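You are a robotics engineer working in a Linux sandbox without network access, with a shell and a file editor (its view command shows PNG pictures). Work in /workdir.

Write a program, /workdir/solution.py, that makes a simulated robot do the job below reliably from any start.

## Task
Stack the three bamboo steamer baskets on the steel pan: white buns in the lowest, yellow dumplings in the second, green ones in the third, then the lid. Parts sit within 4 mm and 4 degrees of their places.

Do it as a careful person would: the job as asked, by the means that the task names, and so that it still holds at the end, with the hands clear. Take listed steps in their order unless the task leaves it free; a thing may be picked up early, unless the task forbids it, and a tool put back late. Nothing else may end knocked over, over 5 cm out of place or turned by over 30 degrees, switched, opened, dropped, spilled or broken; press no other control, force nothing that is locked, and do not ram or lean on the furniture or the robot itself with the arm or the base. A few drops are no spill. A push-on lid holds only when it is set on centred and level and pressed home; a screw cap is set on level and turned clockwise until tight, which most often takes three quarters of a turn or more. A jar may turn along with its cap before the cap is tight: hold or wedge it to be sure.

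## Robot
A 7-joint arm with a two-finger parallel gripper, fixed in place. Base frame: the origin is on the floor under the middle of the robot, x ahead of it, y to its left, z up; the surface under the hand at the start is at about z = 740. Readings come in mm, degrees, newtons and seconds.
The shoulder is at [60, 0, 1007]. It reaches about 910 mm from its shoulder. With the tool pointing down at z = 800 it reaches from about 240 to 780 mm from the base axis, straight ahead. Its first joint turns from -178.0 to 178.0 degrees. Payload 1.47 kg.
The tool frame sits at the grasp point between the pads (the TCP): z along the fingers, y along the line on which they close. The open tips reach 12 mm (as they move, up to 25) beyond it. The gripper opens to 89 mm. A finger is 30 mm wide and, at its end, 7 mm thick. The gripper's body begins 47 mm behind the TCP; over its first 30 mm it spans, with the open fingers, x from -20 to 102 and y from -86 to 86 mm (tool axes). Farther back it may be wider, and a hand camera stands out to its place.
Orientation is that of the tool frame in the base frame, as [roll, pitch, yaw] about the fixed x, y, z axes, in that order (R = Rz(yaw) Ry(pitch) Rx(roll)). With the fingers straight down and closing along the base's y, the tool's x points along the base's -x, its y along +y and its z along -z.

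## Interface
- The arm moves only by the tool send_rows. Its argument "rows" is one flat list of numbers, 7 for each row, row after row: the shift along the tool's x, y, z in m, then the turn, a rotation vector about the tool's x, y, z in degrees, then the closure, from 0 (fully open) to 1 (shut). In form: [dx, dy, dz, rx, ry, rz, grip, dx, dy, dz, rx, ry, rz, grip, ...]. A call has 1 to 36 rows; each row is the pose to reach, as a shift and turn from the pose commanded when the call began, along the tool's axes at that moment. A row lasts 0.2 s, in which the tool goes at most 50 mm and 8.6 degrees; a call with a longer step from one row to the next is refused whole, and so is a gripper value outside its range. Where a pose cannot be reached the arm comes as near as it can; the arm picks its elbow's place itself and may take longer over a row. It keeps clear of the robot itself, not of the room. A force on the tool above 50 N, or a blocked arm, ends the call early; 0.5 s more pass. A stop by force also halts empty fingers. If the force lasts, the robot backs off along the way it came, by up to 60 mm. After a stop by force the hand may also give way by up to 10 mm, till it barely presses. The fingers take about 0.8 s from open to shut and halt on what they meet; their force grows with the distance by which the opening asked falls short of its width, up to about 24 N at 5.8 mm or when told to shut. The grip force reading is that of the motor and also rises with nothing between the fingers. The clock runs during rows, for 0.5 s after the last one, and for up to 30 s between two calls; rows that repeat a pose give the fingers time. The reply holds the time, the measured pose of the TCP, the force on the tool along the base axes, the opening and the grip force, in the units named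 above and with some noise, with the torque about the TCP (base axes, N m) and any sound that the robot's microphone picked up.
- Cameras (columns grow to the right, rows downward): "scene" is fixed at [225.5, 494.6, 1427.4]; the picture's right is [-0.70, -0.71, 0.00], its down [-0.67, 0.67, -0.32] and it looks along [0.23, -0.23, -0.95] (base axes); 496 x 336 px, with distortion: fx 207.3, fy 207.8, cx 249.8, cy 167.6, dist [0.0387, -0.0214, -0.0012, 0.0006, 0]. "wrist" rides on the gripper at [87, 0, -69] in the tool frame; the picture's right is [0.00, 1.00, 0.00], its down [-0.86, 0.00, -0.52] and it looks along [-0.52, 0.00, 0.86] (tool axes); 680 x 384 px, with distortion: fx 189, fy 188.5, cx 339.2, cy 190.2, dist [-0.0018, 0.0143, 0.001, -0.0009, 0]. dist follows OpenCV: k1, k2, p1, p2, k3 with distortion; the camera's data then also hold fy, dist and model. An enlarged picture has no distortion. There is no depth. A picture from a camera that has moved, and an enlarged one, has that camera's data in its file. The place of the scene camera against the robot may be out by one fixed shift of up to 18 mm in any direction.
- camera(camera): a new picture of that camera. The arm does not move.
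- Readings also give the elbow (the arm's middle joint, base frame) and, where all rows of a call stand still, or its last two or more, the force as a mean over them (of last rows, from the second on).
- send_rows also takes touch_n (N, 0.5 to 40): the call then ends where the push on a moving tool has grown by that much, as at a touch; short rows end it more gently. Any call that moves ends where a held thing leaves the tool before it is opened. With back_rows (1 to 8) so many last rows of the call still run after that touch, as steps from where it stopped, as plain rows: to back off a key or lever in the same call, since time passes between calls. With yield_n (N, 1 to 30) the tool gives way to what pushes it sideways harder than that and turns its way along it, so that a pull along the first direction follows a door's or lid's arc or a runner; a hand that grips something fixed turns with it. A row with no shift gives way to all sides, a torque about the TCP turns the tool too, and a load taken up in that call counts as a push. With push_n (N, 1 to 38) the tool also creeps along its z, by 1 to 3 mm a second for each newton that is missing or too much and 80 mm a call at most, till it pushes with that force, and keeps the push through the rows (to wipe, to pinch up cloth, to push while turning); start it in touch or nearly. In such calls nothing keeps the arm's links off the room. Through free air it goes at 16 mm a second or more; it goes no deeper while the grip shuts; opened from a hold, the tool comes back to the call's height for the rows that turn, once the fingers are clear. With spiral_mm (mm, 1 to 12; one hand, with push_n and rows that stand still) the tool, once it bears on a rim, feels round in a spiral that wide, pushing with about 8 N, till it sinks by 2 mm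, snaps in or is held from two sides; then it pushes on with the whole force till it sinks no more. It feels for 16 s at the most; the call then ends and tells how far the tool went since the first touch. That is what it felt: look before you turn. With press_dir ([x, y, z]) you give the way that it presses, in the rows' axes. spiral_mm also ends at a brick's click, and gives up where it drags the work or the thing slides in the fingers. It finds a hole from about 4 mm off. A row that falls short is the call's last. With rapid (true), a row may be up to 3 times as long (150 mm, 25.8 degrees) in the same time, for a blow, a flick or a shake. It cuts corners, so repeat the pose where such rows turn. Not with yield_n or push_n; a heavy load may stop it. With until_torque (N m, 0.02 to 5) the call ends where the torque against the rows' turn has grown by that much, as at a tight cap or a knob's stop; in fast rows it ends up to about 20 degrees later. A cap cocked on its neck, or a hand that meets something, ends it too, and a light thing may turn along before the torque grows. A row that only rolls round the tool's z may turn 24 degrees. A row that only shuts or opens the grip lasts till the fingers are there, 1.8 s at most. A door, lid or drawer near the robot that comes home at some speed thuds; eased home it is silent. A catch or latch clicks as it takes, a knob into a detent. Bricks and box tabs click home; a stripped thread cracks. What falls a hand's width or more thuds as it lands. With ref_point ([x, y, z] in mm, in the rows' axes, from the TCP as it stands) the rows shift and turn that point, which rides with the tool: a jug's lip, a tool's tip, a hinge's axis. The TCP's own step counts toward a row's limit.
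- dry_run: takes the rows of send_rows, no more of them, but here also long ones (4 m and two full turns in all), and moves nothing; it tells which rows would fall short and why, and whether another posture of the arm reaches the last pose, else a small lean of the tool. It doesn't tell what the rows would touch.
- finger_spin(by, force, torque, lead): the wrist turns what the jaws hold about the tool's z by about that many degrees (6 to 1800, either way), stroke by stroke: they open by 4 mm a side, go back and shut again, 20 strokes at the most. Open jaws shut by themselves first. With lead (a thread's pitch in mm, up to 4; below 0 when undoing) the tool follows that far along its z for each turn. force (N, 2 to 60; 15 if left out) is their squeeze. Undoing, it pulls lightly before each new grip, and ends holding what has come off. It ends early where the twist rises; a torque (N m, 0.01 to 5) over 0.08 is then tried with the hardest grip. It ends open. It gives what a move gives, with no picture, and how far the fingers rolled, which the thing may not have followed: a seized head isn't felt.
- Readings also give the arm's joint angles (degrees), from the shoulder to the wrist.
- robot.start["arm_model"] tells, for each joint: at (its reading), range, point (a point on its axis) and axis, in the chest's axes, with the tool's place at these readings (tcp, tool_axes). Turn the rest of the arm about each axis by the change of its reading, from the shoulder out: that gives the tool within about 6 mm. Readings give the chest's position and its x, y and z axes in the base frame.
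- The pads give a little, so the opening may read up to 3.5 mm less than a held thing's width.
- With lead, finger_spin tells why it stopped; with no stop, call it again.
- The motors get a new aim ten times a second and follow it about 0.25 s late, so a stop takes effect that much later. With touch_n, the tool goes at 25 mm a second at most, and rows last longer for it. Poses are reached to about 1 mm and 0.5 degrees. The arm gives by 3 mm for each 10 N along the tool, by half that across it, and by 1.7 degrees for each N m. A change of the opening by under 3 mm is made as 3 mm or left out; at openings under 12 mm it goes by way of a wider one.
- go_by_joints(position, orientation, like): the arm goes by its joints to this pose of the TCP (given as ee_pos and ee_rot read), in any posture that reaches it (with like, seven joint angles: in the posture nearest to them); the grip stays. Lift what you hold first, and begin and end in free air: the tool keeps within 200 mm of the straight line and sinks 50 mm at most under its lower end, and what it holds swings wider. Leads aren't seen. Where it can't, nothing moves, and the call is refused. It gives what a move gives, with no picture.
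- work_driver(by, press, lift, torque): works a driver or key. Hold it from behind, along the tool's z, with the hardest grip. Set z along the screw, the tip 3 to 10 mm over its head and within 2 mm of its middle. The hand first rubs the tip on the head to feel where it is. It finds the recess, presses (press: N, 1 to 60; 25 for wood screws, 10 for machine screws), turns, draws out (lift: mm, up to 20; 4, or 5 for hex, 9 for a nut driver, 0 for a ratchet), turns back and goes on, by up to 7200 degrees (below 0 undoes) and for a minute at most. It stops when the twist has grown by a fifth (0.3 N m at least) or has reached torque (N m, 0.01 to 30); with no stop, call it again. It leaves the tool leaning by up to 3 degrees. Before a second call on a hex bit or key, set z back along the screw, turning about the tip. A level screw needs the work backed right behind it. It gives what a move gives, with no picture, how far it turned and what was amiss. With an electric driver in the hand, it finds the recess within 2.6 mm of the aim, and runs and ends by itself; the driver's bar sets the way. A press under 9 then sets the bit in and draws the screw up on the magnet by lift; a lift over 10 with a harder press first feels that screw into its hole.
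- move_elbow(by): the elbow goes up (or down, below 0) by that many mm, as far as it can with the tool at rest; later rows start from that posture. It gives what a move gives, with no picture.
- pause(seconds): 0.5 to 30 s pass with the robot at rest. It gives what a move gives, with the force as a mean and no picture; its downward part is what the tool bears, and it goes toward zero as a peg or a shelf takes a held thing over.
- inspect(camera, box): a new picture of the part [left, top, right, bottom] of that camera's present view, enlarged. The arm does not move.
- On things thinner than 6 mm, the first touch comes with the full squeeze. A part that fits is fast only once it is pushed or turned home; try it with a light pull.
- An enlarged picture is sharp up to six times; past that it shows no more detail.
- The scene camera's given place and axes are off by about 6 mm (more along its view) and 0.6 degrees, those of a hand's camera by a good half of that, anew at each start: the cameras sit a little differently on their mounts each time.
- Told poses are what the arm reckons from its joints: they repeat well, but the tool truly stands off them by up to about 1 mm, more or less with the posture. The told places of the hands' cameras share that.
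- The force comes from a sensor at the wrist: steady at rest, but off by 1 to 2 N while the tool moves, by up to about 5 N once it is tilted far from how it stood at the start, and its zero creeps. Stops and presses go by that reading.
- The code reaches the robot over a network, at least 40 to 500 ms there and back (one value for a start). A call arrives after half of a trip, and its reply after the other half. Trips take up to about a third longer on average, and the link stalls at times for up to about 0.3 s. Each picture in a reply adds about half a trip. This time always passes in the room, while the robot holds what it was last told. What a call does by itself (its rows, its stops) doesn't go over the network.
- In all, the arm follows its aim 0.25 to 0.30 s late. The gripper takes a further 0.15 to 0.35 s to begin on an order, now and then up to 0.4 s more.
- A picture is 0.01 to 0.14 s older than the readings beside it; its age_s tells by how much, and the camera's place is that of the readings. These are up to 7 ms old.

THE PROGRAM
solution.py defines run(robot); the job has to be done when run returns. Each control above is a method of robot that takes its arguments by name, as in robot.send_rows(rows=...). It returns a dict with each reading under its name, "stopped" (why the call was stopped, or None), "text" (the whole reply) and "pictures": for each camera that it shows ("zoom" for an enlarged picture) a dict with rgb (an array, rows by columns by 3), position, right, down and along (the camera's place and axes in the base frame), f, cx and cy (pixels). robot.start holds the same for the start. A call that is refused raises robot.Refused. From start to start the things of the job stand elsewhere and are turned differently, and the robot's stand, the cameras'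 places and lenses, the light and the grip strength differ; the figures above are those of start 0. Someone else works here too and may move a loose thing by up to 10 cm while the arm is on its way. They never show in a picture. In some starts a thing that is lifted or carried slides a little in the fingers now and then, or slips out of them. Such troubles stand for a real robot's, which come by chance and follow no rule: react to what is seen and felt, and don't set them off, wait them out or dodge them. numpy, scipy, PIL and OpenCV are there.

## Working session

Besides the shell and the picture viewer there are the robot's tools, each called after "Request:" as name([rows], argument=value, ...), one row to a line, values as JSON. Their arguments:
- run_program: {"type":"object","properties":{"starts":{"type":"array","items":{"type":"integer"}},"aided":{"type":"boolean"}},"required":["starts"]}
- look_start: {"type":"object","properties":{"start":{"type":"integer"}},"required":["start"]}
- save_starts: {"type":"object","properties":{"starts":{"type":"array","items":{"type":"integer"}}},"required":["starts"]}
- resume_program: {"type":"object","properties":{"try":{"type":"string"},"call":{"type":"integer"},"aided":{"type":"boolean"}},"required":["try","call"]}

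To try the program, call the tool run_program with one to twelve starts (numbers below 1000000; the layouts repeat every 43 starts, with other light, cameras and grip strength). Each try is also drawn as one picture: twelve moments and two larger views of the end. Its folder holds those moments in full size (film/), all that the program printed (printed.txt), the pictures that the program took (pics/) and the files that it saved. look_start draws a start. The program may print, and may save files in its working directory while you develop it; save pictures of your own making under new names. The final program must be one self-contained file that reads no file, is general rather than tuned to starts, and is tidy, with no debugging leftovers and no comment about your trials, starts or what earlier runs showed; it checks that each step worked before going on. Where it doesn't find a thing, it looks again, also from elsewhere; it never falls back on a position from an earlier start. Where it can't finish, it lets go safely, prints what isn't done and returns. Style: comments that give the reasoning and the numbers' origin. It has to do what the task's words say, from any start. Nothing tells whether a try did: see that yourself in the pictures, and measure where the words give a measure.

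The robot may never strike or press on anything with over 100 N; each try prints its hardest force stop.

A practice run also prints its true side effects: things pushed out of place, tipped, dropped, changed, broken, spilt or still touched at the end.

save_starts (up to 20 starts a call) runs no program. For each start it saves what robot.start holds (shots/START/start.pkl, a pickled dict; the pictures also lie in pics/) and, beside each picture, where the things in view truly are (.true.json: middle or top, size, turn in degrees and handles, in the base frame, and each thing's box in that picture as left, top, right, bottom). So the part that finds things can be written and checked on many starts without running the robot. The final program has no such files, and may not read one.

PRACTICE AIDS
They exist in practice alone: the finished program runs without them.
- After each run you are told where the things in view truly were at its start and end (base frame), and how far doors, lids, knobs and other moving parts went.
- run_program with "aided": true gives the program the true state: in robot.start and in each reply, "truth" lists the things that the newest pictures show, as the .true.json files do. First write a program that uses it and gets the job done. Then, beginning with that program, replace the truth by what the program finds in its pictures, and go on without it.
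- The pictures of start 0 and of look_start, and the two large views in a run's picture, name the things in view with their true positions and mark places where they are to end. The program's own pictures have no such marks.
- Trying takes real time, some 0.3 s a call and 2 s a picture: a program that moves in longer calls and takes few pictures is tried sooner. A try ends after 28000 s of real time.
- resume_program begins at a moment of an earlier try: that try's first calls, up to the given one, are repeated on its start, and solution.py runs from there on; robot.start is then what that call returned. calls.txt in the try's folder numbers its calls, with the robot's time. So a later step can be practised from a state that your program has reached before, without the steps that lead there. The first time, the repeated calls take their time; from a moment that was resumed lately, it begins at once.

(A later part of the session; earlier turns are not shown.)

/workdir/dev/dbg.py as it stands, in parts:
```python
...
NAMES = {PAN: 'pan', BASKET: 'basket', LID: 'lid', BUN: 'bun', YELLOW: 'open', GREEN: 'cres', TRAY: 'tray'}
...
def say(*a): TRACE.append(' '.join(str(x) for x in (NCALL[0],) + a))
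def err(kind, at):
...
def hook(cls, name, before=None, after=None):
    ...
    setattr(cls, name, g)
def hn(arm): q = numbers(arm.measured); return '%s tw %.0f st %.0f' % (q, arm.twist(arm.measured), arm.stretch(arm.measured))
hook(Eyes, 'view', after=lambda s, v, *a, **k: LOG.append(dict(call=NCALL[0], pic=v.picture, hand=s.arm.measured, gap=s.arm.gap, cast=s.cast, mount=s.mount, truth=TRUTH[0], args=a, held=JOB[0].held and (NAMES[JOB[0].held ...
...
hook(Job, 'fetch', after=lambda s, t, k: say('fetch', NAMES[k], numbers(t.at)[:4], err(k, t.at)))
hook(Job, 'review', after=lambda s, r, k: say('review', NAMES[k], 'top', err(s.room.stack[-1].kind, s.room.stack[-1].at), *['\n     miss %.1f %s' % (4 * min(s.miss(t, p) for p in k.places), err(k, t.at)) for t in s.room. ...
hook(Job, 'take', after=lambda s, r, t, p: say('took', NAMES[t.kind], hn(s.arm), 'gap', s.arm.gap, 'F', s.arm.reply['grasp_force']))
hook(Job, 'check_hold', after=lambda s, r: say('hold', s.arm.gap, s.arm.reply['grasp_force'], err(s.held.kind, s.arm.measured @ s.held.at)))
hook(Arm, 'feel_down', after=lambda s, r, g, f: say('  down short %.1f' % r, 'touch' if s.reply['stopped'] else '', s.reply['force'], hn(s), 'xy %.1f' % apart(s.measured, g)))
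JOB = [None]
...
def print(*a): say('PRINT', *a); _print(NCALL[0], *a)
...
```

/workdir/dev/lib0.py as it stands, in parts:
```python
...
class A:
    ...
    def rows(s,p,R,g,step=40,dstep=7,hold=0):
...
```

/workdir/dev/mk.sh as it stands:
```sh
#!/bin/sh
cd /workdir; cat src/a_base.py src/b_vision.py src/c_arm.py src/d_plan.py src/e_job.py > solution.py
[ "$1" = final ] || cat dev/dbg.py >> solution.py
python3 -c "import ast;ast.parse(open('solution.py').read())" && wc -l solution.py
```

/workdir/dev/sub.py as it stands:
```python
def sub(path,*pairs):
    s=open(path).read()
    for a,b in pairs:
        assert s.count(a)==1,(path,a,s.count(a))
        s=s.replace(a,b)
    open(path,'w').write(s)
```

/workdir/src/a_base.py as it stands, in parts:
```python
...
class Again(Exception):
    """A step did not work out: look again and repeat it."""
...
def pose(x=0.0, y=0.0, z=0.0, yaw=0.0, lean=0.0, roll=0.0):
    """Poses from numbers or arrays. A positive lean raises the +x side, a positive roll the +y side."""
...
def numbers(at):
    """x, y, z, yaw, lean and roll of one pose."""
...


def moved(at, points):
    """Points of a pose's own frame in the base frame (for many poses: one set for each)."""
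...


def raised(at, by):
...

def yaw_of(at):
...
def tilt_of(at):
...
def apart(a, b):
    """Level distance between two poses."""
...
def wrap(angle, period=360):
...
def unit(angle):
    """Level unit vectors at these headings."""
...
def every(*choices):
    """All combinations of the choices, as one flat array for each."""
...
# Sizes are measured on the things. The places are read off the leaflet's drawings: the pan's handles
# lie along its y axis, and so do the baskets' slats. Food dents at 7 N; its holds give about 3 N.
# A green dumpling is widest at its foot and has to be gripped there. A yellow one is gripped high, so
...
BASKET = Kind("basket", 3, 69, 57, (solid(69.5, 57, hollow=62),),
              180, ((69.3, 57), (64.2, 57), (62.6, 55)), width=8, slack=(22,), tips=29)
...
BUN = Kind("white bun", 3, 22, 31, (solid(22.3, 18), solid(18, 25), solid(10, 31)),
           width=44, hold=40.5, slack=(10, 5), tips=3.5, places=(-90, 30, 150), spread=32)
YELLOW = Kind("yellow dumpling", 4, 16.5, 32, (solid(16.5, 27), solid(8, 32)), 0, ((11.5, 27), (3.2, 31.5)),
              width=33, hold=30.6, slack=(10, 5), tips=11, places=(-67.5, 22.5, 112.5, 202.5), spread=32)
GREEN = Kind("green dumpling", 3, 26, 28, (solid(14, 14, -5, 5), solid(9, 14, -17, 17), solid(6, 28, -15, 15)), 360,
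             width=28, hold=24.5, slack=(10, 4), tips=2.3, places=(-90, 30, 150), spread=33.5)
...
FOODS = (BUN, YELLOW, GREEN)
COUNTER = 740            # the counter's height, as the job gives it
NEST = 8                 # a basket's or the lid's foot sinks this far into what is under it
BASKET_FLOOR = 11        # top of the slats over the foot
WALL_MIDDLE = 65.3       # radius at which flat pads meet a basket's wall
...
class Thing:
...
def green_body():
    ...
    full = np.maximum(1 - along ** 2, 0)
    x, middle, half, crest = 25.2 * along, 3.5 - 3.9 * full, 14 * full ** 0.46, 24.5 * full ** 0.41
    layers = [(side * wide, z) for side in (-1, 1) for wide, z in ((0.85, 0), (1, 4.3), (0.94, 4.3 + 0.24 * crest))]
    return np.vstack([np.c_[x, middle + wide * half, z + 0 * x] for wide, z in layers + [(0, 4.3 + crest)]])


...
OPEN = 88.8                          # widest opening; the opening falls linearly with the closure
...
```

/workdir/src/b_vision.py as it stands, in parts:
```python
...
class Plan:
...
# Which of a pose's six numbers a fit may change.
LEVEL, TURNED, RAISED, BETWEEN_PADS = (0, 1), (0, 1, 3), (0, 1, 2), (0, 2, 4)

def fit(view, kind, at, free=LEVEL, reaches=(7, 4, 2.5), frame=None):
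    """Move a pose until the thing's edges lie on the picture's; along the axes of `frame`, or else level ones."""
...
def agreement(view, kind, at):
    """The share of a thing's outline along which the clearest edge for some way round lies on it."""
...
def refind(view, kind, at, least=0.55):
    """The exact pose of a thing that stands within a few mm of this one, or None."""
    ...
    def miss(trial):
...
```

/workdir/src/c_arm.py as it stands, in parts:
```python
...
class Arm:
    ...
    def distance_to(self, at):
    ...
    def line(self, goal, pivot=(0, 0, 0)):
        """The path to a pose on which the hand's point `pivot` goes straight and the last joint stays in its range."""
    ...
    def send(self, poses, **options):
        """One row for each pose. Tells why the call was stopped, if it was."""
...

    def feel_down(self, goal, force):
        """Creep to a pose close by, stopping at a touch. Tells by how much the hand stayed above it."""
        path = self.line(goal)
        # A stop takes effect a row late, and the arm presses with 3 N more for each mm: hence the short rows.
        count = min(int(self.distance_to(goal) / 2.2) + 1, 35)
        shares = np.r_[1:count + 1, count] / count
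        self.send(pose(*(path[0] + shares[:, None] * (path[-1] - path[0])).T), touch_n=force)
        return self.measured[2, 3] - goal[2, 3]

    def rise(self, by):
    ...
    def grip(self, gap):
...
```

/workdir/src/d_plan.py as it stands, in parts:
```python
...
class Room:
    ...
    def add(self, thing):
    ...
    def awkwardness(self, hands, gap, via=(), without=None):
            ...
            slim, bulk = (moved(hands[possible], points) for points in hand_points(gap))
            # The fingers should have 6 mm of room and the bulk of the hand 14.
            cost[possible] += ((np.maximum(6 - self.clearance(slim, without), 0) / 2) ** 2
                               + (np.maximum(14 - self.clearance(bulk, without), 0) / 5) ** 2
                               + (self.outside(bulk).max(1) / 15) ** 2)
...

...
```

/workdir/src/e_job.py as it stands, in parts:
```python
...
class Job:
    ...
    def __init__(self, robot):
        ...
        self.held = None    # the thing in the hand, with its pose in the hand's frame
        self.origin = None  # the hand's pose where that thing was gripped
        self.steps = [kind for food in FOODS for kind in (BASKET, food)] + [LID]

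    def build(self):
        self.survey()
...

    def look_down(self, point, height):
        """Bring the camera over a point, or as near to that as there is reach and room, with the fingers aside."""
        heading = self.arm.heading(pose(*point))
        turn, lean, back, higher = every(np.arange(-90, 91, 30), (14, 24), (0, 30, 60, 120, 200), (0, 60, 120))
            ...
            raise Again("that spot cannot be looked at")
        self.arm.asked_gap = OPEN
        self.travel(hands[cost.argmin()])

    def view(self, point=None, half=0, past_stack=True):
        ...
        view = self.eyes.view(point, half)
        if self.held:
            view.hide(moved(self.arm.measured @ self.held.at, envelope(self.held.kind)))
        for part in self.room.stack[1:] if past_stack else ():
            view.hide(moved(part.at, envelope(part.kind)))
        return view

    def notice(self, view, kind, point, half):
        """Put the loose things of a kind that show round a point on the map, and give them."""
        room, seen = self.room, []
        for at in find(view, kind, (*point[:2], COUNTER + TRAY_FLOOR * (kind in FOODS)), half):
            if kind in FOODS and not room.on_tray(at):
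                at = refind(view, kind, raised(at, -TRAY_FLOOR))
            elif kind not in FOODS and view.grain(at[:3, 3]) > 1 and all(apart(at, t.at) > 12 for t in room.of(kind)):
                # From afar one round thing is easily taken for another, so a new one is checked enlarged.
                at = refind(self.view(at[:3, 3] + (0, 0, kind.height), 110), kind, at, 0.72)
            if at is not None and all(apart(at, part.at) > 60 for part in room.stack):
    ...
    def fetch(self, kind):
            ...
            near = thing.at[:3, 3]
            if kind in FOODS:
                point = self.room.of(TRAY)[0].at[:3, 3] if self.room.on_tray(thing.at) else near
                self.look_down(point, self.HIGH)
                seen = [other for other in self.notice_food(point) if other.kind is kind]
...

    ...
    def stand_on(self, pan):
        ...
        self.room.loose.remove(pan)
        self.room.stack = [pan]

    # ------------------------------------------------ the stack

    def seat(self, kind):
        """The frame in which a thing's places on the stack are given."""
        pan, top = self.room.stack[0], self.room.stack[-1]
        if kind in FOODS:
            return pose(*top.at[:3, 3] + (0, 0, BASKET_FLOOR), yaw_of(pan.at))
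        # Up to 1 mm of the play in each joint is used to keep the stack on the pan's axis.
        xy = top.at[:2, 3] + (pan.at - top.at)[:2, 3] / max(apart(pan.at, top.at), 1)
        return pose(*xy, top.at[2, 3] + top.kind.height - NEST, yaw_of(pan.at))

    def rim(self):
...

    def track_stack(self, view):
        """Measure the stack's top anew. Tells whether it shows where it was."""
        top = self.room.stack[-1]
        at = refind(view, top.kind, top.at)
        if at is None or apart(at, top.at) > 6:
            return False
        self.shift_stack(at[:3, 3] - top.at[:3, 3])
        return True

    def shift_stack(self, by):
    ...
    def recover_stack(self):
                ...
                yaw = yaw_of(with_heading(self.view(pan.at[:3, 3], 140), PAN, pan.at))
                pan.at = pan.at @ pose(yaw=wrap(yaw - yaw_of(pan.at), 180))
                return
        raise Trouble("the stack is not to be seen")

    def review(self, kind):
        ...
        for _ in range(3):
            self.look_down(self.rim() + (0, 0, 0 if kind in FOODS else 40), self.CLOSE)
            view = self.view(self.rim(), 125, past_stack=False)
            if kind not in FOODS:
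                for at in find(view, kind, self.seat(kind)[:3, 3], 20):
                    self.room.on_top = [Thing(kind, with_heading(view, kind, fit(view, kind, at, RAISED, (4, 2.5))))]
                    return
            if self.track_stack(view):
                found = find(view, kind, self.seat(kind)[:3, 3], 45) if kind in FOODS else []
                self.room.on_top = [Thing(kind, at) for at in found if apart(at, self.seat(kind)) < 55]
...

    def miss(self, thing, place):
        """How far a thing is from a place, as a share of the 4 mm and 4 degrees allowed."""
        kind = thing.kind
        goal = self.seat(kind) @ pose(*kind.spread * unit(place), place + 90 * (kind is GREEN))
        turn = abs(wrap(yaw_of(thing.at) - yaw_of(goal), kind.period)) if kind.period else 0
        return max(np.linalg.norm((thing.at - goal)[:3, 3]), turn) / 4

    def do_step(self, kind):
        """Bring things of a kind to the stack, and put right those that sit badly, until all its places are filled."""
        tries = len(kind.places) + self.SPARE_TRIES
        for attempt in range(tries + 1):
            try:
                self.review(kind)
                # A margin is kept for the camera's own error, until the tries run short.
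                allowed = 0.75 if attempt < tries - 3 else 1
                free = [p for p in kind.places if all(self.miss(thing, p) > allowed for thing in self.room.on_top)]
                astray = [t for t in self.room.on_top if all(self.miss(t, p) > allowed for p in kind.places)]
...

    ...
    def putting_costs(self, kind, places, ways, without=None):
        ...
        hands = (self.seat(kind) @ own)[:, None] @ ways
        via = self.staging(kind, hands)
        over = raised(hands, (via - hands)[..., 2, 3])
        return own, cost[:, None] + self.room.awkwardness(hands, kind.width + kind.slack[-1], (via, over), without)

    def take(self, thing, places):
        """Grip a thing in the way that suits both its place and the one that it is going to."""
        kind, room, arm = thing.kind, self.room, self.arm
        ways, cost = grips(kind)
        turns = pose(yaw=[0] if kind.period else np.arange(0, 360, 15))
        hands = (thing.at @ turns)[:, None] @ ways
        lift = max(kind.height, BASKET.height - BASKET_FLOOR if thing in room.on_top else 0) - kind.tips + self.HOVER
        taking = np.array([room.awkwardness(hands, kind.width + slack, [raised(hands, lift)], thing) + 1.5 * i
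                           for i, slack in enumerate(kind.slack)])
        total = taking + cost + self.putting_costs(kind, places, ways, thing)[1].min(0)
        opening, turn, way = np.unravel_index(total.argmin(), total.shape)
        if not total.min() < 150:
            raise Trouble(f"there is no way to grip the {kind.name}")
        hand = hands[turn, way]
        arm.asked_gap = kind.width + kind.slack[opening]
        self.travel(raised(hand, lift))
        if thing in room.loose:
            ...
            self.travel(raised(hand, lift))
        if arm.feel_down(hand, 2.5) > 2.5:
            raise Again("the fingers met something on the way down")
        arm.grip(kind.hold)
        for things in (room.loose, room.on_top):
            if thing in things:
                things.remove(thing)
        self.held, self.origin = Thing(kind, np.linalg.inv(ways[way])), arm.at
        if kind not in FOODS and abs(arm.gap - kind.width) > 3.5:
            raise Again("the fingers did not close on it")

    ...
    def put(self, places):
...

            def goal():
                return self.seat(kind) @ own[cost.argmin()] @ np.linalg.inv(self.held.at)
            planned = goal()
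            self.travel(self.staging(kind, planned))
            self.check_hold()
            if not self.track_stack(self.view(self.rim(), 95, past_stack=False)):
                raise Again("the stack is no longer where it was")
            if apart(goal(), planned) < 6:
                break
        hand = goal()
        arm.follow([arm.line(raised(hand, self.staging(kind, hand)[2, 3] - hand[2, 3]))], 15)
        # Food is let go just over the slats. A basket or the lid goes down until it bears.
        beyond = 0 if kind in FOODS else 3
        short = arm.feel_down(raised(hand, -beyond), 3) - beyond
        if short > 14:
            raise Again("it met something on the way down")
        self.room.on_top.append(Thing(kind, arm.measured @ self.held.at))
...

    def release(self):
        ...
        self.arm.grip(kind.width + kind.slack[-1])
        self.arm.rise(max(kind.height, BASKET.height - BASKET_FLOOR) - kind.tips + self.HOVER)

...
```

View /workdir/dev/z.png

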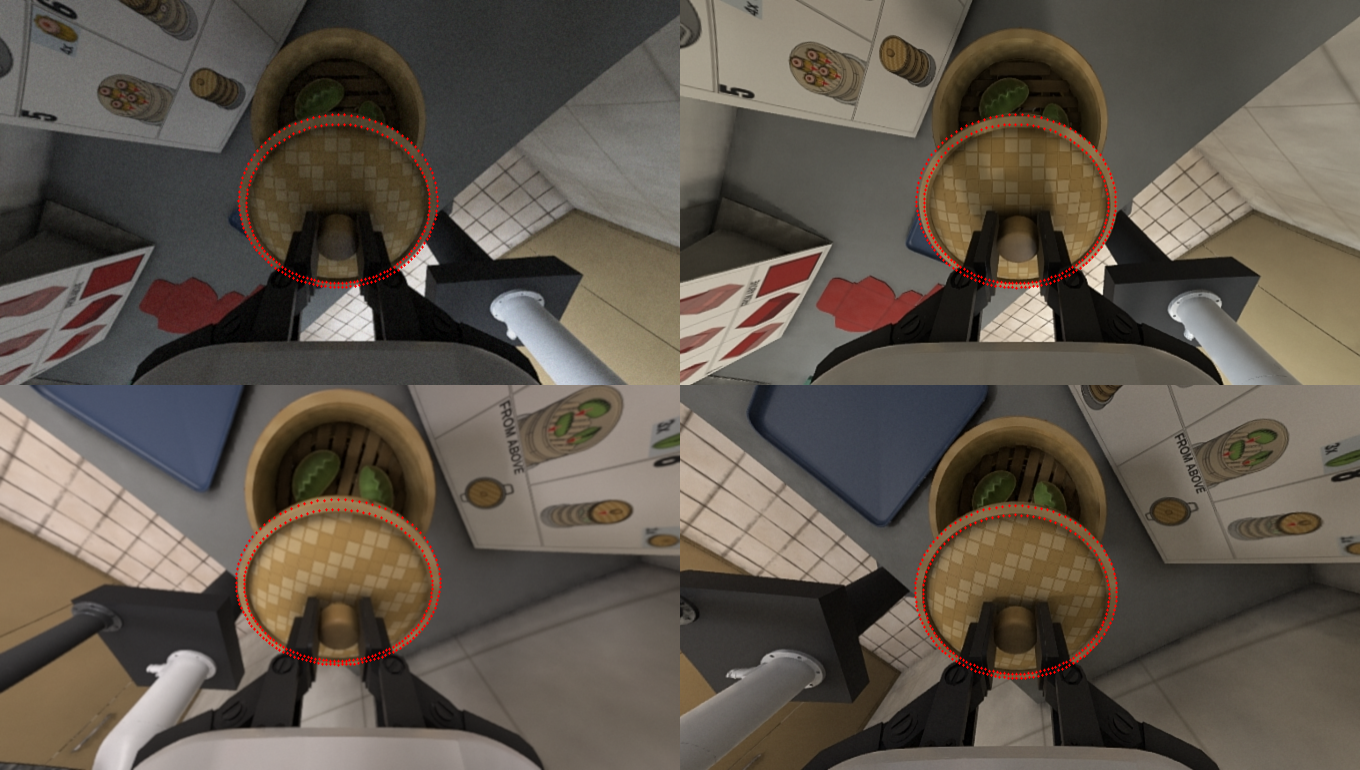

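```bash
cd /workdir; cp -r src dev/src_v21; cat > dev/p1.py <<'EOF'
exec(open('dev/sub.py').read())
sub('src/a_base.py',
 ("Food dents at 7 N; its holds give about 3 N.","Food dents at 7 N; its holds give about 2 N."),
 ("width=44, hold=40.5,","width=44, hold=39.5,"),
 ("((11.5, 27), (3.2, 31.5))","((13, 27), (3.4, 31.3))"),
 ("hold=30.6","hold=30"),
 ("24.5 * full ** 0.41","23.7 * full ** 0.41"),
 ("((0.85, 0), (1, 4.3), (0.94, 4.3 + 0.24 * crest))","((0.85, 0), (1, 5.1), (0.94, 5.1 + 0.24 * crest))"),
 ("[(0, 4.3 + crest)]","[(0, 5.1 + crest)]"))
sub('src/b_vision.py',
 ("LEVEL, TURNED, RAISED, BETWEEN_PADS = (0, 1), (0, 1, 3), (0, 1, 2), (0, 2, 4)",
  "LEVEL, TURNED, RAISED, SLID, SWUNG = (0, 1), (0, 1, 3), (0, 1, 2), (0, 2), (0, 2, 4)"))
sub('src/c_arm.py',
 ('''    def feel_down(self, goal, force):
        """Creep to a pose close by, stopping at a touch. Tells by how much the hand stayed above it."""
        path = self.line(goal)
        # A stop takes effect a row late, and the arm presses with 3 N more for each mm: hence the short rows.
        count = min(int(self.distance_to(goal) / 2.2) + 1, 35)
        shares = np.r_[1:count + 1, count] / count
        self.send(pose(*(path[0] + shares[:, None] * (path[-1] - path[0])).T), touch_n=force)
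        return self.measured[2, 3] - goal[2, 3]
''','''    def feel_down(self, goal, beyond=0):
        """Creep down to a pose close by, or so far beyond it, until a touch. Tells how far above it the hand stayed."""
        unloaded = self.reply["force"][2]
        for _ in range(3):
            path = self.line(raised(goal, -beyond))
            # A stop takes effect a row late, and the arm presses with 3 N more for each mm: hence the short rows.
            count = min(int((self.distance_to(goal) + beyond) / 2.2) + 1, 35)
            shares = np.r_[1:count + 1, count] / count
            self.send(pose(*(path[0] + shares[:, None] * (path[-1] - path[0])).T), touch_n=2.7)
            short = self.measured[2, 3] - goal[2, 3]
            # The force reads up to 2 N off while the tool moves, so an early stop with no load is tried again.
            if short < 2.5 or self.reply["force"][2] > unloaded + 1.2:
                break
        return short
'''))
sub('src/d_plan.py',
 ('''            # The fingers should have 6 mm of room and the bulk of the hand 14.
            cost[possible] += ((np.maximum(6 - self.clearance(slim, without), 0) / 2) ** 2
''','''            # The fingers should have 6 mm of room and need 1; the bulk of the hand should have 14.
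            room = self.clearance(slim, without)
            cost[possible] += ((np.maximum(6 - room, 0) / 2) ** 2 + 25 * np.maximum(1 - room, 0)
'''))
sub('src/e_job.py',
 ('''        self.origin = None  # the hand's pose where that thing was gripped
''','''        self.origin = None  # the hand's pose where that thing was gripped
        self.tried = []     # the hand's poses in all grips of this step, so that one which failed is not repeated
        self.overlook = None  # the hand's pose from which the stack is judged
'''),
 ('''    def look_down(self, point, height):
        """Bring the camera over a point, or as near to that as there is reach and room, with the fingers aside."""
''','''    def vantage(self, point, height):
        """A pose with the camera over a point, or as near to that as there is reach and room."""
'''),
 ('''        self.arm.asked_gap = OPEN
        self.travel(hands[cost.argmin()])
''','''        return hands[cost.argmin()]

    def look_from(self, hand):
        self.arm.asked_gap = OPEN
        self.travel(hand)

    def look_down(self, point, height):
        self.look_from(self.vantage(point, height))
'''),
 ('''        self.room.stack = [pan]
''','''        self.room.stack = [pan]
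        self.choose_overlook()
'''),
 ('''    def seat(self, kind):
        """The frame in which a thing's places on the stack are given."""
        pan, top = self.room.stack[0], self.room.stack[-1]
        if kind in FOODS:
            return pose(*top.at[:3, 3] + (0, 0, BASKET_FLOOR), yaw_of(pan.at))
        # Up to 1 mm of the play in each joint is used to keep the stack on the pan's axis.
        xy = top.at[:2, 3] + (pan.at - top.at)[:2, 3] / max(apart(pan.at, top.at), 1)
        return pose(*xy, top.at[2, 3] + top.kind.height - NEST, yaw_of(pan.at))
''','''    def choose_overlook(self):
        """The arm stands up to 1 mm off, depending on its posture. So all levels are judged from one and the same."""
        self.overlook = self.vantage(self.room.stack[0].at[:3, 3] + (0, 0, STACK_HEIGHT), 140)

    def seat(self, kind):
        """The frame in which a thing's places on the stack are given."""
        pan, top = self.room.stack[0], self.room.stack[-1]
        # Up to 1 mm of the play in each joint is used to keep the stack on the pan's axis.
        xy = top.at[:2, 3] + (pan.at - top.at)[:2, 3] / max(apart(pan.at, top.at), 1)
        return pose(*xy, top.at[2, 3] + (BASKET_FLOOR if kind in FOODS else top.kind.height - NEST), yaw_of(pan.at))
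'''),
 ('''    def track_stack(self, view):
        """Measure the stack's top anew. Tells whether it shows where it was."""
        top = self.room.stack[-1]
        at = refind(view, top.kind, top.at)
        if at is None or apart(at, top.at) > 6:
            return False
        self.shift_stack(at[:3, 3] - top.at[:3, 3])
        return True
''','''    def stack_offset(self, view):
        """How far the stack's top shows from where it is on the map, or None if it is not about there."""
        top = self.room.stack[-1]
        at = refind(view, top.kind, top.at)
        return None if at is None or apart(at, top.at) > 6 else (at - top.at)[:3, 3]
'''),
 ('''                pan.at = pan.at @ pose(yaw=wrap(yaw - yaw_of(pan.at), 180))
''','''                pan.at = pan.at @ pose(yaw=wrap(yaw - yaw_of(pan.at), 180))
                self.choose_overlook()
'''),
 ('''            self.look_down(self.rim() + (0, 0, 0 if kind in FOODS else 40), self.CLOSE)
''','''            self.look_from(self.overlook)
'''),
 ('''            if self.track_stack(view):
                found =''','''            offset = self.stack_offset(view)
            if offset is not None:
                self.shift_stack(offset)
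                found ='''),
 ('''        kind = thing.kind
        goal = self.seat(kind) @ pose(*kind.spread * unit(place), place + 90 * (kind is GREEN))
        turn = abs(wrap(yaw_of(thing.at) - yaw_of(goal), kind.period)) if kind.period else 0
        return max(np.linalg.norm((thing.at - goal)[:3, 3]), turn) / 4
''','''        kind, seat = thing.kind, self.seat(thing.kind)
        own = pose(*kind.spread * unit(place), place + 90 * (kind is GREEN))
        # It has to sit right both on the part under it and over the pan.
        aside = max(apart(thing.at, pose(*part.at[:3, 3], yaw_of(seat)) @ own)
                    for part in (self.room.stack[0], self.room.stack[-1]))
        turn = abs(wrap(yaw_of(thing.at) - yaw_of(seat @ own), kind.period)) if kind.period else 0
        return max(aside, abs(thing.at[2, 3] - seat[2, 3]), turn) / 4
'''),
 ('''        tries = len(kind.places) + self.SPARE_TRIES
''','''        tries, self.tried = len(kind.places) + self.SPARE_TRIES, []
'''),
 ('''                # A margin is kept for the camera's own error, until the tries run short.
                allowed = 0.75 if attempt < tries - 3 else 1
''','''                # Until the tries run short, a margin is kept for the camera's error and for what goes on a basket.
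                allowed = 1 if attempt >= tries - 3 else 0.6 if kind is BASKET else 0.8
'''),
 ('''        if kind in FOODS:
            return raised(hands, BASKET.height - BASKET_FLOOR + self.HOVER)
''','''        if kind in FOODS:
            return raised(hands, BASKET.height - BASKET_FLOOR + self.HOVER)
'''),
 ('''        via = self.staging(kind, hands)
        over = raised(hands, (via - hands)[..., 2, 3])
        return own, cost[:, None] + self.room.awkwardness(hands, kind.width + kind.slack[-1], (via, over), without)
''','''        via = self.staging(kind, hands)
        over = raised(hands, max((via - hands)[..., 2, 3].max(), self.retreat(kind)))
        return own, cost[:, None] + self.room.awkwardness(hands, kind.width + kind.slack[-1], (via, over), without)

    def retreat(self, kind):
        """How far the open hand has to rise to be clear of a thing on the stack."""
        return (BASKET.height - BASKET_FLOOR if kind in FOODS else kind.height) - kind.tips + 7
'''),
 ('''        turns = pose(yaw=[0] if kind.period else np.arange(0, 360, 15))
        hands = (thing.at @ turns)[:, None] @ ways
        lift = max(kind.height, BASKET.height - BASKET_FLOOR if thing in room.on_top else 0) - kind.tips + self.HOVER
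        taking = np.array([room.awkwardness(hands, kind.width + slack, [raised(hands, lift)], thing) + 1.5 * i
                           for i, slack in enumerate(kind.slack)])
        total = taking + cost + self.putting_costs(kind, places, ways, thing)[1].min(0)
''','''        # In a basket there is little room, so the hand may come down off centre and draw the food in as it closes.
        cramped = kind in FOODS and thing in room.on_top
        yaw, aside = every([0] if kind.period else np.arange(0, 360, 15), (-3, -1.5, 0, 1.5, 3) if cramped else [0])
        turns = pose(yaw=yaw) @ pose(y=aside)
        hands = (thing.at @ turns)[:, None] @ ways
        lift = (BASKET.height - BASKET_FLOOR if cramped else kind.height) - kind.tips + self.HOVER
        cost = cost + self.putting_costs(kind, places, ways, thing)[1].min(0) + (aside[:, None] / 1.5) ** 2
        for earlier in self.tried:
            cost += 8 * (np.linalg.norm((hands - earlier) @ (80, 0, 0, 1), axis=-1) < 15)
        total = np.array([cost + room.awkwardness(hands, kind.width + slack, [raised(hands, lift)], thing) + 1.5 * i
                          for i, slack in enumerate(kind.slack)])
'''),
 ('''        hand = hands[turn, way]
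        arm.asked_gap''','''        hand = hands[turn, way]
        self.tried.append(hand)
        arm.asked_gap'''),
 ("if arm.feel_down(hand, 2.5) > 2.5:","if arm.feel_down(hand) > 2.5:"),
 ('''        self.held, self.origin = Thing(kind, np.linalg.inv(ways[way])), arm.at
''','''        # The fingers centre the thing between them; in the other directions it stays where it was.
        drift = (np.linalg.inv(arm.measured) @ hand)[:3, 3] * (1, 0, 1)
        self.held, self.origin = Thing(kind, pose(*drift) @ np.linalg.inv(ways[way])), arm.at
'''),
 ('''        if kind not in FOODS:
            slid = fit(view, kind, at, BETWEEN_PADS, frame=hand)
            if agreement(view, kind, slid) > 0.5 and (np.linalg.norm((slid - at)[:3, 3]) > 2.5 or tilt_of(np.linalg.inv(at) @ slid) > 2):
                self.held.at = np.linalg.inv(hand) @ slid
''','''        # A tilt is hard to see from here, so it is assumed only if a plain shift does not explain the picture.
        for free in () if kind in FOODS else (SLID, SWUNG):
            now = fit(view, kind, at, free, frame=hand)
            if agreement(view, kind, now) > 0.65:
                self.held.at = np.linalg.inv(hand) @ now
                return
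'''),
 ('''
            def goal():
                return self.seat(kind) @ own[cost.argmin()] @ np.linalg.inv(self.held.at)
            planned = goal()
            self.travel(self.staging(kind, planned))
            self.check_hold()
            if not self.track_stack(self.view(self.rim(), 95, past_stack=False)):
                raise Again("the stack is no longer where it was")
            if apart(goal(), planned) < 6:
                break
        hand = goal()
''','''            place = self.seat(kind) @ own[cost.argmin()]
            planned = place @ np.linalg.inv(self.held.at)
            self.travel(self.staging(kind, planned))
            self.check_hold()
            offset = self.stack_offset(self.view(self.rim(), 95, past_stack=False))
            if offset is None:
                raise Again("the stack is no longer where it was")
            # A small offset is the arm's own in this posture. A larger one means that the stack has moved.
            if np.linalg.norm(offset) > 3:
                self.shift_stack(offset)
            hand = pose(*offset) @ place @ np.linalg.inv(self.held.at)
            if apart(hand, planned) < 6:
                break
'''),
 ('''        beyond = 0 if kind in FOODS else 3
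        short = arm.feel_down(raised(hand, -beyond), 3) - beyond
        if short > 14:
''','''        if arm.feel_down(hand, 0 if kind in FOODS else 3) > 14:
'''),
 ("self.arm.rise(max(kind.height, BASKET.height - BASKET_FLOOR) - kind.tips + self.HOVER)","self.arm.rise(self.retreat(kind))"),
 ('''        if self.held:
            thing = Thing(self.held.kind, self.origin @ self.held.at)
            try:
                self.travel(raised(self.origin, 60))
                self.arm.feel_down(self.origin, 3)
            except Again as why:
                print(f"Putting the {thing.kind.name} back: {why}")
            if thing.at[2, 3] < COUNTER + 10:
                self.room.add(thing)
            self.release()
        else:
            self.arm.rise(50)
''','''        try:
            if self.held:
                self.check_hold()
                self.travel(raised(self.origin, 60))
                self.arm.feel_down(self.origin)
        except Again as why:
            print(f"Putting it back: {why}")
        if self.held:
            thing = Thing(self.held.kind, self.arm.measured @ self.held.at)
            if thing.at[2, 3] < COUNTER + 10:
                self.room.add(thing)
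            self.release()
        else:
            self.arm.rise(50)
'''))
sub('src/a_base.py',("BASKET_FLOOR = 11 ","STACK_HEIGHT = 246       # from the counter to the top of the lid's knob\nBASKET_FLOOR = 11 "))
sub('dev/dbg.py',
 ("after=lambda s, r, g, f: say('  down","after=lambda s, r, g, f=0: say('  down"),
 ("'\\n     miss %.1f %s' % (4 * min(s.miss(t, p) for p in k.places), err(k, t.at))","'\\n     miss %s %.1f %s %s' % (NAMES[k], 4 * min(s.miss(t, p) for p in k.places), rel(s, t), err(k, t.at))"),
 ("def hn(arm)","""def rel(s, t):
    k = t.kind; p = min(k.places, key=lambda p: s.miss(t, p)); q = numbers(np.linalg.inv(s.seat(k) @ pose(*k.spread * unit(p), p)) @ t.at)
    return 'rad %.1f tan %.1f dz %.1f turn %.1f pan %.1f' % (*q[:3], wrap(q[3] - 90 * (k is GREEN), k.period) if k.period else 0, apart(s.seat(k), s.room.stack[0].at))
hook(Job, 'stack_offset', after=lambda s, r, v: say('  offset', r, 'raised', (fit(v, s.room.stack[-1].kind, s.room.stack[-1].at, RAISED) - s.room.stack[-1].at)[:3, 3]) if s.held else None)
def hn(arm)"""))
EOF
python3 dev/p1.py && sh dev/mk.sh; grep -n "def hook" -A8 dev/dbg.py | head -3; grep -n "^hook(Job, 'stack_offset'\|^def hook" dev/dbg.py
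```

```text
1346 solution.py
37:def hook(cls, name, before=None, after=None):
38-    f = getattr(cls, name)
39-    def g(s, *a, **k):
37:def hook(cls, name, before=None, after=None):
48:hook(Job, 'stack_offset', after=lambda s, r, v: say('  offset', r, 'raised', (fit(v, s.room.stack[-1].kind, s.room.stack[-1].at, RAISED) - s.room.stack[-1].at)[:3, 3]) if s.held else None)
```

```bash
cd /workdir; cat > dev/p2.py <<'EOF'
exec(open('dev/sub.py').read())
sub('src/e_job.py',
 ('''        arm.grip(kind.hold)
        for things''','''        arm.grip(kind.hold)
        if kind not in FOODS and abs(arm.gap - kind.width) > 3.5:
            arm.grip(kind.width + kind.slack[-1])
            raise Again("the fingers did not close on it")
        for things'''),
 ('''np.linalg.inv(ways[way])), arm.at
        if kind not in FOODS and abs(arm.gap - kind.width) > 3.5:
            raise Again("the fingers did not close on it")
''','''np.linalg.inv(ways[way])), arm.at
'''))
EOF
python3 dev/p2.py && sh dev/mk.sh
```

```text
1347 solution.py
```

Request:
run_program(starts=[1,2,4,5,6,8,9,10], aided=true)

```text
start 1: the program ran to its end; ended at 1165 s after 477 calls; force stops 0; side effects: none; picture: runs/022_start1/film.png
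truly, at the start (base frame, mm): steel steamer pan middle [489.0, 525.0, 767.0], turned -7.0 degrees; bamboo basket middle [468.0, 276.0, 768.0], turned -43.0 degrees; pork bun middle [284.0, 731.0, 759.0], turned -57.0 degrees; pork bun middle [368.0, 640.0, 759.0], turned -45.0 degrees; pork bun middle [294.0, 656.0, 759.0], turned -33.0 degrees; bamboo basket middle [615.0, 394.0, 768.0], turned -41.0 degrees; open dumpling middle [225.0, 676.0, 760.0], turned -57.0 degrees; open dumpling middle [309.0, 585.0, 760.0], turned -45.0 degrees; open dumpling middle [176.0, 634.0, 760.0], turned -33.0 degrees; open dumpling middle [240.0, 606.0, 760.0], turned -21.0 degrees; bamboo basket middle [659.0, 221.0, 768.0], turned 5.0 degrees; crescent dumpling middle [248.0, 539.0, 758.0], turned -57.0 degrees; crescent dumpling middle [138.0, 573.0, 758.0], turned -45.0 degrees; crescent dumpling middle [193.0, 507.0, 758.0], turned -33.0 degrees; woven steamer lid middle [355.0, 396.0, 766.0], turned 141.0 degrees; blue dim sum tray middle [249.0, 614.0, 746.0], turned -47.0 degrees
truly, at the end (base frame, mm): steel steamer pan middle [489.0, 526.0, 767.0], turned -7.0 degrees; bamboo basket middle [489.0, 530.0, 912.0], turned -5.0 degrees; bamboo basket middle [488.0, 527.0, 814.0], turned -3.0 degrees; bamboo basket middle [488.0, 529.0, 863.0], turned -4.0 degrees; woven steamer lid middle [488.0, 528.0, 959.0], turned 173.0 degrees; blue dim sum tray middle [249.0, 614.0, 746.0], turned -47.0 degrees; dim sum leaflet middle [692.0, 685.0, 873.0], turned -46.0 degrees
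477 Done: the steamer is stacked and closed.
calls 477 pics 142 real 577 cpu 25

start 2: the program ran to its end; ended at 597 s after 289 calls; force stops 0; side effects: none; picture: runs/022_start2/film.png
truly, at the start (base frame, mm): steel steamer pan middle [454.0, 419.0, 767.0], turned -7.0 degrees; bamboo basket middle [457.0, 175.0, 768.0], turned -45.0 degrees; pork bun middle [239.0, 683.0, 759.0], turned -42.0 degrees; pork bun middle [344.0, 618.0, 759.0], turned -30.0 degrees; pork bun middle [269.0, 614.0, 759.0], turned -18.0 degrees; bamboo basket middle [592.0, 288.0, 768.0], turned -20.0 degrees; open dumpling middle [197.0, 615.0, 760.0], turned -42.0 degrees; open dumpling middle [302.0, 550.0, 760.0], turned -30.0 degrees; open dumpling middle [161.0, 561.0, 760.0], turned -18.0 degrees; open dumpling middle [230.0, 551.0, 760.0], turned -6.0 degrees; bamboo basket middle [637.0, 116.0, 768.0], turned 10.0 degrees; crescent dumpling middle [256.0, 489.0, 758.0], turned -42.0 degrees; crescent dumpling middle [141.0, 492.0, 758.0], turned -30.0 degrees; crescent dumpling middle [211.0, 444.0, 758.0], turned -18.0 degrees; woven steamer lid middle [316.0, 300.0, 766.0], turned 135.0 degrees; blue dim sum tray middle [236.0, 561.0, 746.0], turned -32.0 degrees
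truly, at the end (base frame, mm): steel steamer pan middle [454.0, 419.0, 767.0], turned -7.0 degrees; bamboo basket middle [454.0, 418.0, 912.0], turned -7.0 degrees; bamboo basket middle [455.0, 419.0, 814.0], turned -7.0 degrees; bamboo basket middle [456.0, 418.0, 863.0], turned -6.0 degrees; woven steamer lid middle [456.0, 418.0, 959.0], turned 173.0 degrees; dim sum leaflet middle [608.0, 615.0, 873.0], turned -48.0 degrees; blue dim sum tray middle [236.0, 561.0, 746.0], turned -32.0 degrees
167 yellow dumpling: it is not in the fingers; trying again
289 Done: the steamer is stacked and closed.
calls 289 pics 104 real 324 cpu 22

start 4: the program ran to its end; ended at 794 s after 303 calls; force stops 0; side effects: ds jiao0 broken; picture: runs/022_start4/film.png
truly, at the start (base frame, mm): steel steamer pan middle [454.0, 489.0, 767.0], turned -7.0 degrees; bamboo basket middle [442.0, 237.0, 768.0], turned -41.0 degrees; pork bun middle [294.0, 728.0, 759.0], turned -63.0 degrees; pork bun middle [368.0, 629.0, 759.0], turned -51.0 degrees; pork bun middle [296.0, 653.0, 759.0], turned -39.0 degrees; bamboo basket middle [596.0, 357.0, 768.0], turned -23.0 degrees; open dumpling middle [229.0, 681.0, 760.0], turned -63.0 degrees; open dumpling middle [303.0, 581.0, 760.0], turned -51.0 degrees; open dumpling middle [176.0, 643.0, 760.0], turned -39.0 degrees; open dumpling middle [237.0, 609.0, 760.0], turned -27.0 degrees; bamboo basket middle [689.0, 177.0, 768.0], turned 64.0 degrees; crescent dumpling middle [238.0, 541.0, 758.0], turned -63.0 degrees; crescent dumpling middle [132.0, 587.0, 758.0], turned -51.0 degrees; crescent dumpling middle [180.0, 516.0, 758.0], turned -39.0 degrees; woven steamer lid middle [310.0, 367.0, 766.0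], turned 139.0 degrees; blue dim sum tray middle [246.0, 616.0, 746.0], turned -53.0 degrees
truly, at the end (base frame, mm): steel steamer pan middle [454.0, 489.0, 767.0], turned -7.0 degrees; woven steamer lid middle [457.0, 490.0, 959.0], turned 173.0 degrees; dim sum leaflet middle [652.0, 648.0, 873.0], turned -44.0 degrees; blue dim sum tray middle [246.0, 616.0, 746.0], turned -53.0 degrees
145 yellow dumpling: it is no longer where it was; trying again
274 green dumpling: it is not in the fingers; trying again
282 green dumpling: it is not in the fingers; trying again
303 Done: the steamer is stacked and closed.
calls 303 pics 104 real 383 cpu 21

start 5: the program ran to its end; ended at 779 s after 352 calls; force stops 0; side effects: none; picture: runs/022_start5/film.png
truly, at the start (base frame, mm): steel steamer pan middle [419.0, 383.0, 767.0], turned -7.0 degrees; bamboo basket middle [422.0, 139.0, 768.0], turned -45.0 degrees; pork bun middle [216.0, 635.0, 759.0], turned -53.0 degrees; pork bun middle [307.0, 551.0, 759.0], turned -41.0 degrees; pork bun middle [232.0, 562.0, 759.0], turned -29.0 degrees; bamboo basket middle [556.0, 252.0, 768.0], turned -20.0 degrees; open dumpling middle [162.0, 576.0, 760.0], turned -53.0 degrees; open dumpling middle [253.0, 492.0, 760.0], turned -41.0 degrees; open dumpling middle [116.0, 530.0, 760.0], turned -29.0 degrees; open dumpling middle [182.0, 507.0, 760.0], turned -17.0 degrees; bamboo basket middle [625.0, 29.0, 768.0], turned 135.0 degrees; crescent dumpling middle [196.0, 441.0, 758.0], turned -53.0 degrees; crescent dumpling middle [83.0, 466.0, 758.0], turned -41.0 degrees; crescent dumpling middle [143.0, 405.0, 758.0], turned -29.0 degrees; woven steamer lid middle [259.0, 292.0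, 766.0], turned 136.0 degrees; red gift box right inner wall middle [-11.0, 626.0, 741.0], turned to 0.0 degrees (shut 90.0, open 0.0)
truly, at the end (base frame, mm): steel steamer pan middle [419.0, 383.0, 767.0], turned -7.0 degrees; bamboo basket middle [418.0, 385.0, 912.0], turned -9.0 degrees; bamboo basket middle [419.0, 384.0, 863.0], turned -6.0 degrees; bamboo basket middle [418.0, 384.0, 814.0], turned 172.0 degrees; woven steamer lid middle [417.0, 384.0, 959.0], turned 173.0 degrees; dim sum leaflet middle [566.0, 568.0, 873.0], turned -47.0 degrees; blue dim sum tray middle [190.0, 516.0, 746.0], turned -43.0 degrees
truly, parts that move: red gift box right inner wall turns from 90 (shut) to 0 (open) degrees: 0 at the start, 0 to 0 on the way, 0 at the end
133 yellow dumpling: it is no longer where it was; trying again
255 green dumpling: stopped in row 6: the held thing left the tool; the commanded pose is now the measured one; trying again
269 green dumpling: it is not in the fingers; trying again
277 green dumpling: it is not in the fingers; trying again
285 green dumpling: it is not in the fingers; trying again
352 Done: the steamer is stacked and closed.
calls 352 pics 113 real 408 cpu 24

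start 6: the program ran to its end; ended at 608 s after 274 calls; force stops 0; side effects: none; picture: runs/022_start6/film.png
truly, at the start (base frame, mm): steel steamer pan middle [560.0, 454.0, 767.0], turned -7.0 degrees; bamboo basket middle [561.0, 190.0, 768.0], turned -43.0 degrees; pork bun middle [360.0, 666.0, 759.0], turned -60.0 degrees; pork bun middle [439.0, 570.0, 759.0], turned -48.0 degrees; pork bun middle [366.0, 591.0, 759.0], turned -36.0 degrees; bamboo basket middle [701.0, 328.0, 768.0], turned -25.0 degrees; open dumpling middle [298.0, 615.0, 760.0], turned -60.0 degrees; open dumpling middle [377.0, 519.0, 760.0], turned -48.0 degrees; open dumpling middle [247.0, 575.0, 760.0], turned -36.0 degrees; open dumpling middle [309.0, 543.0, 760.0], turned -24.0 degrees; bamboo basket middle [756.0, 125.0, 768.0], turned -141.0 degrees; crescent dumpling middle [314.0, 476.0, 758.0], turned -60.0 degrees; crescent dumpling middle [206.0, 516.0, 758.0], turned -48.0 degrees; crescent dumpling middle [257.0, 448.0, 758.0], turned -36.0 degrees; woven steamer lid middle [450.0, 307.0, 766.0], turned 138.0 degrees
truly, at the end (base frame, mm): steel steamer pan middle [560.0, 454.0, 767.0], turned -7.0 degrees; bamboo basket middle [559.0, 454.0, 912.0], turned -7.0 degrees; bamboo basket middle [561.0, 453.0, 814.0], turned -8.0 degrees; bamboo basket middle [561.0, 454.0, 863.0], turned -8.0 degrees; woven steamer lid middle [560.0, 454.0, 959.0], turned 172.0 degrees; dim sum leaflet middle [727.0, 625.0, 873.0], turned -48.0 degrees; blue dim sum tray middle [318.0, 551.0, 746.0], turned -50.0 degrees
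274 Done: the steamer is stacked and closed.
calls 274 pics 97 real 327 cpu 19

start 8: the program ran to its end; ended at 711 s after 315 calls; force stops 0; side effects: none; picture: runs/022_start8/film.png
truly, at the start (base frame, mm): steel steamer pan middle [419.0, 383.0, 767.0], turned -7.0 degrees; bamboo basket middle [422.0, 139.0, 768.0], turned -45.0 degrees; pork bun middle [225.0, 597.0, 759.0], turned -53.0 degrees; pork bun middle [315.0, 512.0, 759.0], turned -41.0 degrees; pork bun middle [241.0, 523.0, 759.0], turned -29.0 degrees; bamboo basket middle [556.0, 252.0, 768.0], turned -20.0 degrees; open dumpling middle [170.0, 539.0, 760.0], turned -53.0 degrees; open dumpling middle [260.0, 454.0, 760.0], turned -41.0 degrees; open dumpling middle [124.0, 493.0, 760.0], turned -29.0 degrees; open dumpling middle [190.0, 469.0, 760.0], turned -17.0 degrees; bamboo basket middle [604.0, 82.0, 768.0], turned 3.0 degrees; crescent dumpling middle [203.0, 403.0, 758.0], turned -53.0 degrees; crescent dumpling middle [91.0, 430.0, 758.0], turned -41.0 degrees; crescent dumpling middle [150.0, 368.0, 758.0], turned -29.0 degrees; woven steamer lid middle [274.0, 264.0, 766.0], turned 126.0 degrees; blue dim sum tray middle [198.0, 478.0, 746.0], turned -43.0 degrees
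truly, at the end (base frame, mm): steel steamer pan middle [419.0, 383.0, 767.0], turned -7.0 degrees; bamboo basket middle [418.0, 383.0, 912.0], turned -9.0 degrees; bamboo basket middle [418.0, 384.0, 814.0], turned -8.0 degrees; bamboo basket middle [419.0, 383.0, 863.0], turned -8.0 degrees; crescent dumpling middle [404.0, 372.0, 904.0], turned 112.0 degrees; crescent dumpling middle [449.0, 393.0, 909.0], turned 114.0 degrees; crescent dumpling middle [425.0, 386.0, 910.0], turned 110.0 degrees; woven steamer lid middle [274.0, 264.0, 766.0], turned 126.0 degrees; blue dim sum tray middle [198.0, 478.0, 746.0], turned -43.0 degrees; red gift box right inner wall middle [-11.0, 626.0, 741.0], turned to 0.0 degrees (shut 90.0, open 0.0); red gift box right wall top middle [-32.0, 647.0, 741.0], turned to 0.0 degrees (shut 90.0, open 0.0); red gift box right outer wall middle [-54.0, 669.0, 741.0], turned to -0.0 degrees (shut 90.0, open 0.0); red gift box right front ear middle [-117.0, 614.0, 741.0], turned to -0.0 degrees (shut 90.0, open 0.0); red gift box right back ear middle [1.0, 733.0, 741.0], turned to -0.0 degrees (shut 90.0, open 0.0)
truly, parts that move: red gift box right inner wall turns from 90 (shut) to 0 (open) degrees: 0 at the start, 0 to 0 on the way, 0 at the end; red gift box right wall top turns from 90 (shut) to 0 (open) degrees: 0 at the start, 0 to 0 on the way, 0 at the end; red gift box right outer wall turns from 90 (shut) to 0 (open) degrees: -0 at the start, -0 to -0 on the way, -0 at the end; red gift box right front ear turns from 90 (shut) to 0 (open) degrees: -0 at the start, -0 to -0 on the way, -0 at the end; red gift box right back ear turns from 90 (shut) to 0 (open) degrees: -0 at the start, -0 to -0 on the way, -0 at the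 end
224 green dumpling: stopped in row 2: the held thing left the tool; the commanded pose is now the measured one; trying again
225 Putting it back: it is not in the fingers
268 green dumpling: the fingers met something on the way down; trying again
314 Stopped: no green dumpling is to be seen. Not done: green dumpling, lid.
calls 315 pics 109 real 385 cpu 23

start 9: the program ran to its end; ended at 644 s after 295 calls; force stops 0; side effects: ds jiao0 broken; picture: runs/022_start9/film.png
truly, at the start (base frame, mm): steel steamer pan middle [419.0, 454.0, 767.0], turned -7.0 degrees; bamboo basket middle [425.0, 188.0, 768.0], turned -47.0 degrees; pork bun middle [243.0, 661.0, 759.0], turned -70.0 degrees; pork bun middle [305.0, 553.0, 759.0], turned -58.0 degrees; pork bun middle [237.0, 585.0, 759.0], turned -46.0 degrees; bamboo basket middle [563.0, 312.0, 768.0], turned -10.0 degrees; open dumpling middle [174.0, 621.0, 760.0], turned -70.0 degrees; open dumpling middle [236.0, 513.0, 760.0], turned -58.0 degrees; open dumpling middle [116.0, 590.0, 760.0], turned -46.0 degrees; open dumpling middle [173.0, 549.0, 760.0], turned -34.0 degrees; bamboo basket middle [644.0, 112.0, 768.0], turned 51.0 degrees; crescent dumpling middle [166.0, 481.0, 758.0], turned -70.0 degrees; crescent dumpling middle [66.0, 539.0, 758.0], turned -58.0 degrees; crescent dumpling middle [105.0, 463.0, 758.0], turned -46.0 degrees; woven steamer lid middle [289.0, 324.0, 766.0], turned 142.0 degrees; dim sum leaflet middle [598.0, 632.0, 873.0], turned -47.0 degrees
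truly, at the end (base frame, mm): steel steamer pan middle [419.0, 454.0, 767.0], turned -7.0 degrees; bamboo basket middle [418.0, 455.0, 912.0], turned -8.0 degrees; bamboo basket middle [418.0, 455.0, 863.0], turned -6.0 degrees; open dumpling middle [388.0, 446.0, 862.0], turned -9.0 degrees; bamboo basket middle [418.0, 455.0, 814.0], turned 174.0 degrees; crescent dumpling middle [448.0, 466.0, 909.0], turned 114.0 degrees; crescent dumpling middle [414.0, 420.0, 909.0], turned -8.0 degrees; crescent dumpling middle [415.0, 454.0, 904.0], turned 120.0 degrees; woven steamer lid middle [289.0, 324.0, 766.0], turned 142.0 degrees
294 Stopped: no green dumpling is to be seen. Not done: green dumpling, lid.
calls 295 pics 114 real 358 cpu 24

start 10: the program ran to its end; ended at 630 s after 276 calls; force stops 0; side effects: none; picture: runs/022_start10/film.png
truly, at the start (base frame, mm): steel steamer pan middle [454.0, 489.0, 767.0], turned -7.0 degrees; bamboo basket middle [442.0, 242.0, 768.0], turned -43.0 degrees; pork bun middle [236.0, 734.0, 759.0], turned -41.0 degrees; pork bun middle [342.0, 670.0, 759.0], turned -29.0 degrees; pork bun middle [266.0, 665.0, 759.0], turned -17.0 degrees; bamboo basket middle [607.0, 372.0, 768.0], turned -19.0 degrees; open dumpling middle [194.0, 665.0, 760.0], turned -41.0 degrees; open dumpling middle [301.0, 601.0, 760.0], turned -29.0 degrees; open dumpling middle [159.0, 611.0, 760.0], turned -17.0 degrees; open dumpling middle [228.0, 602.0, 760.0], turned -5.0 degrees; bamboo basket middle [687.0, 187.0, 768.0], turned -135.0 degrees; crescent dumpling middle [255.0, 540.0, 758.0], turned -41.0 degrees; crescent dumpling middle [140.0, 542.0, 758.0], turned -29.0 degrees; crescent dumpling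 middle [211.0, 494.0, 758.0], turned -17.0 degrees; woven steamer lid middle [317.0, 352.0, 766.0], turned 135.0 degrees
truly, at the end (base frame, mm): steel steamer pan middle [454.0, 489.0, 767.0], turned -7.0 degrees; bamboo basket middle [455.0, 489.0, 912.0], turned -7.0 degrees; bamboo basket middle [455.0, 488.0, 814.0], turned -6.0 degrees; bamboo basket middle [455.0, 488.0, 863.0], turned 173.0 degrees; woven steamer lid middle [455.0, 490.0, 959.0], turned 173.0 degrees; dim sum leaflet middle [679.0, 622.0, 873.0], turned -46.0 degrees; blue dim sum tray middle [234.0, 612.0, 746.0], turned -31.0 degrees
276 Done: the steamer is stacked and closed.
calls 276 pics 94 real 336 cpu 19
```

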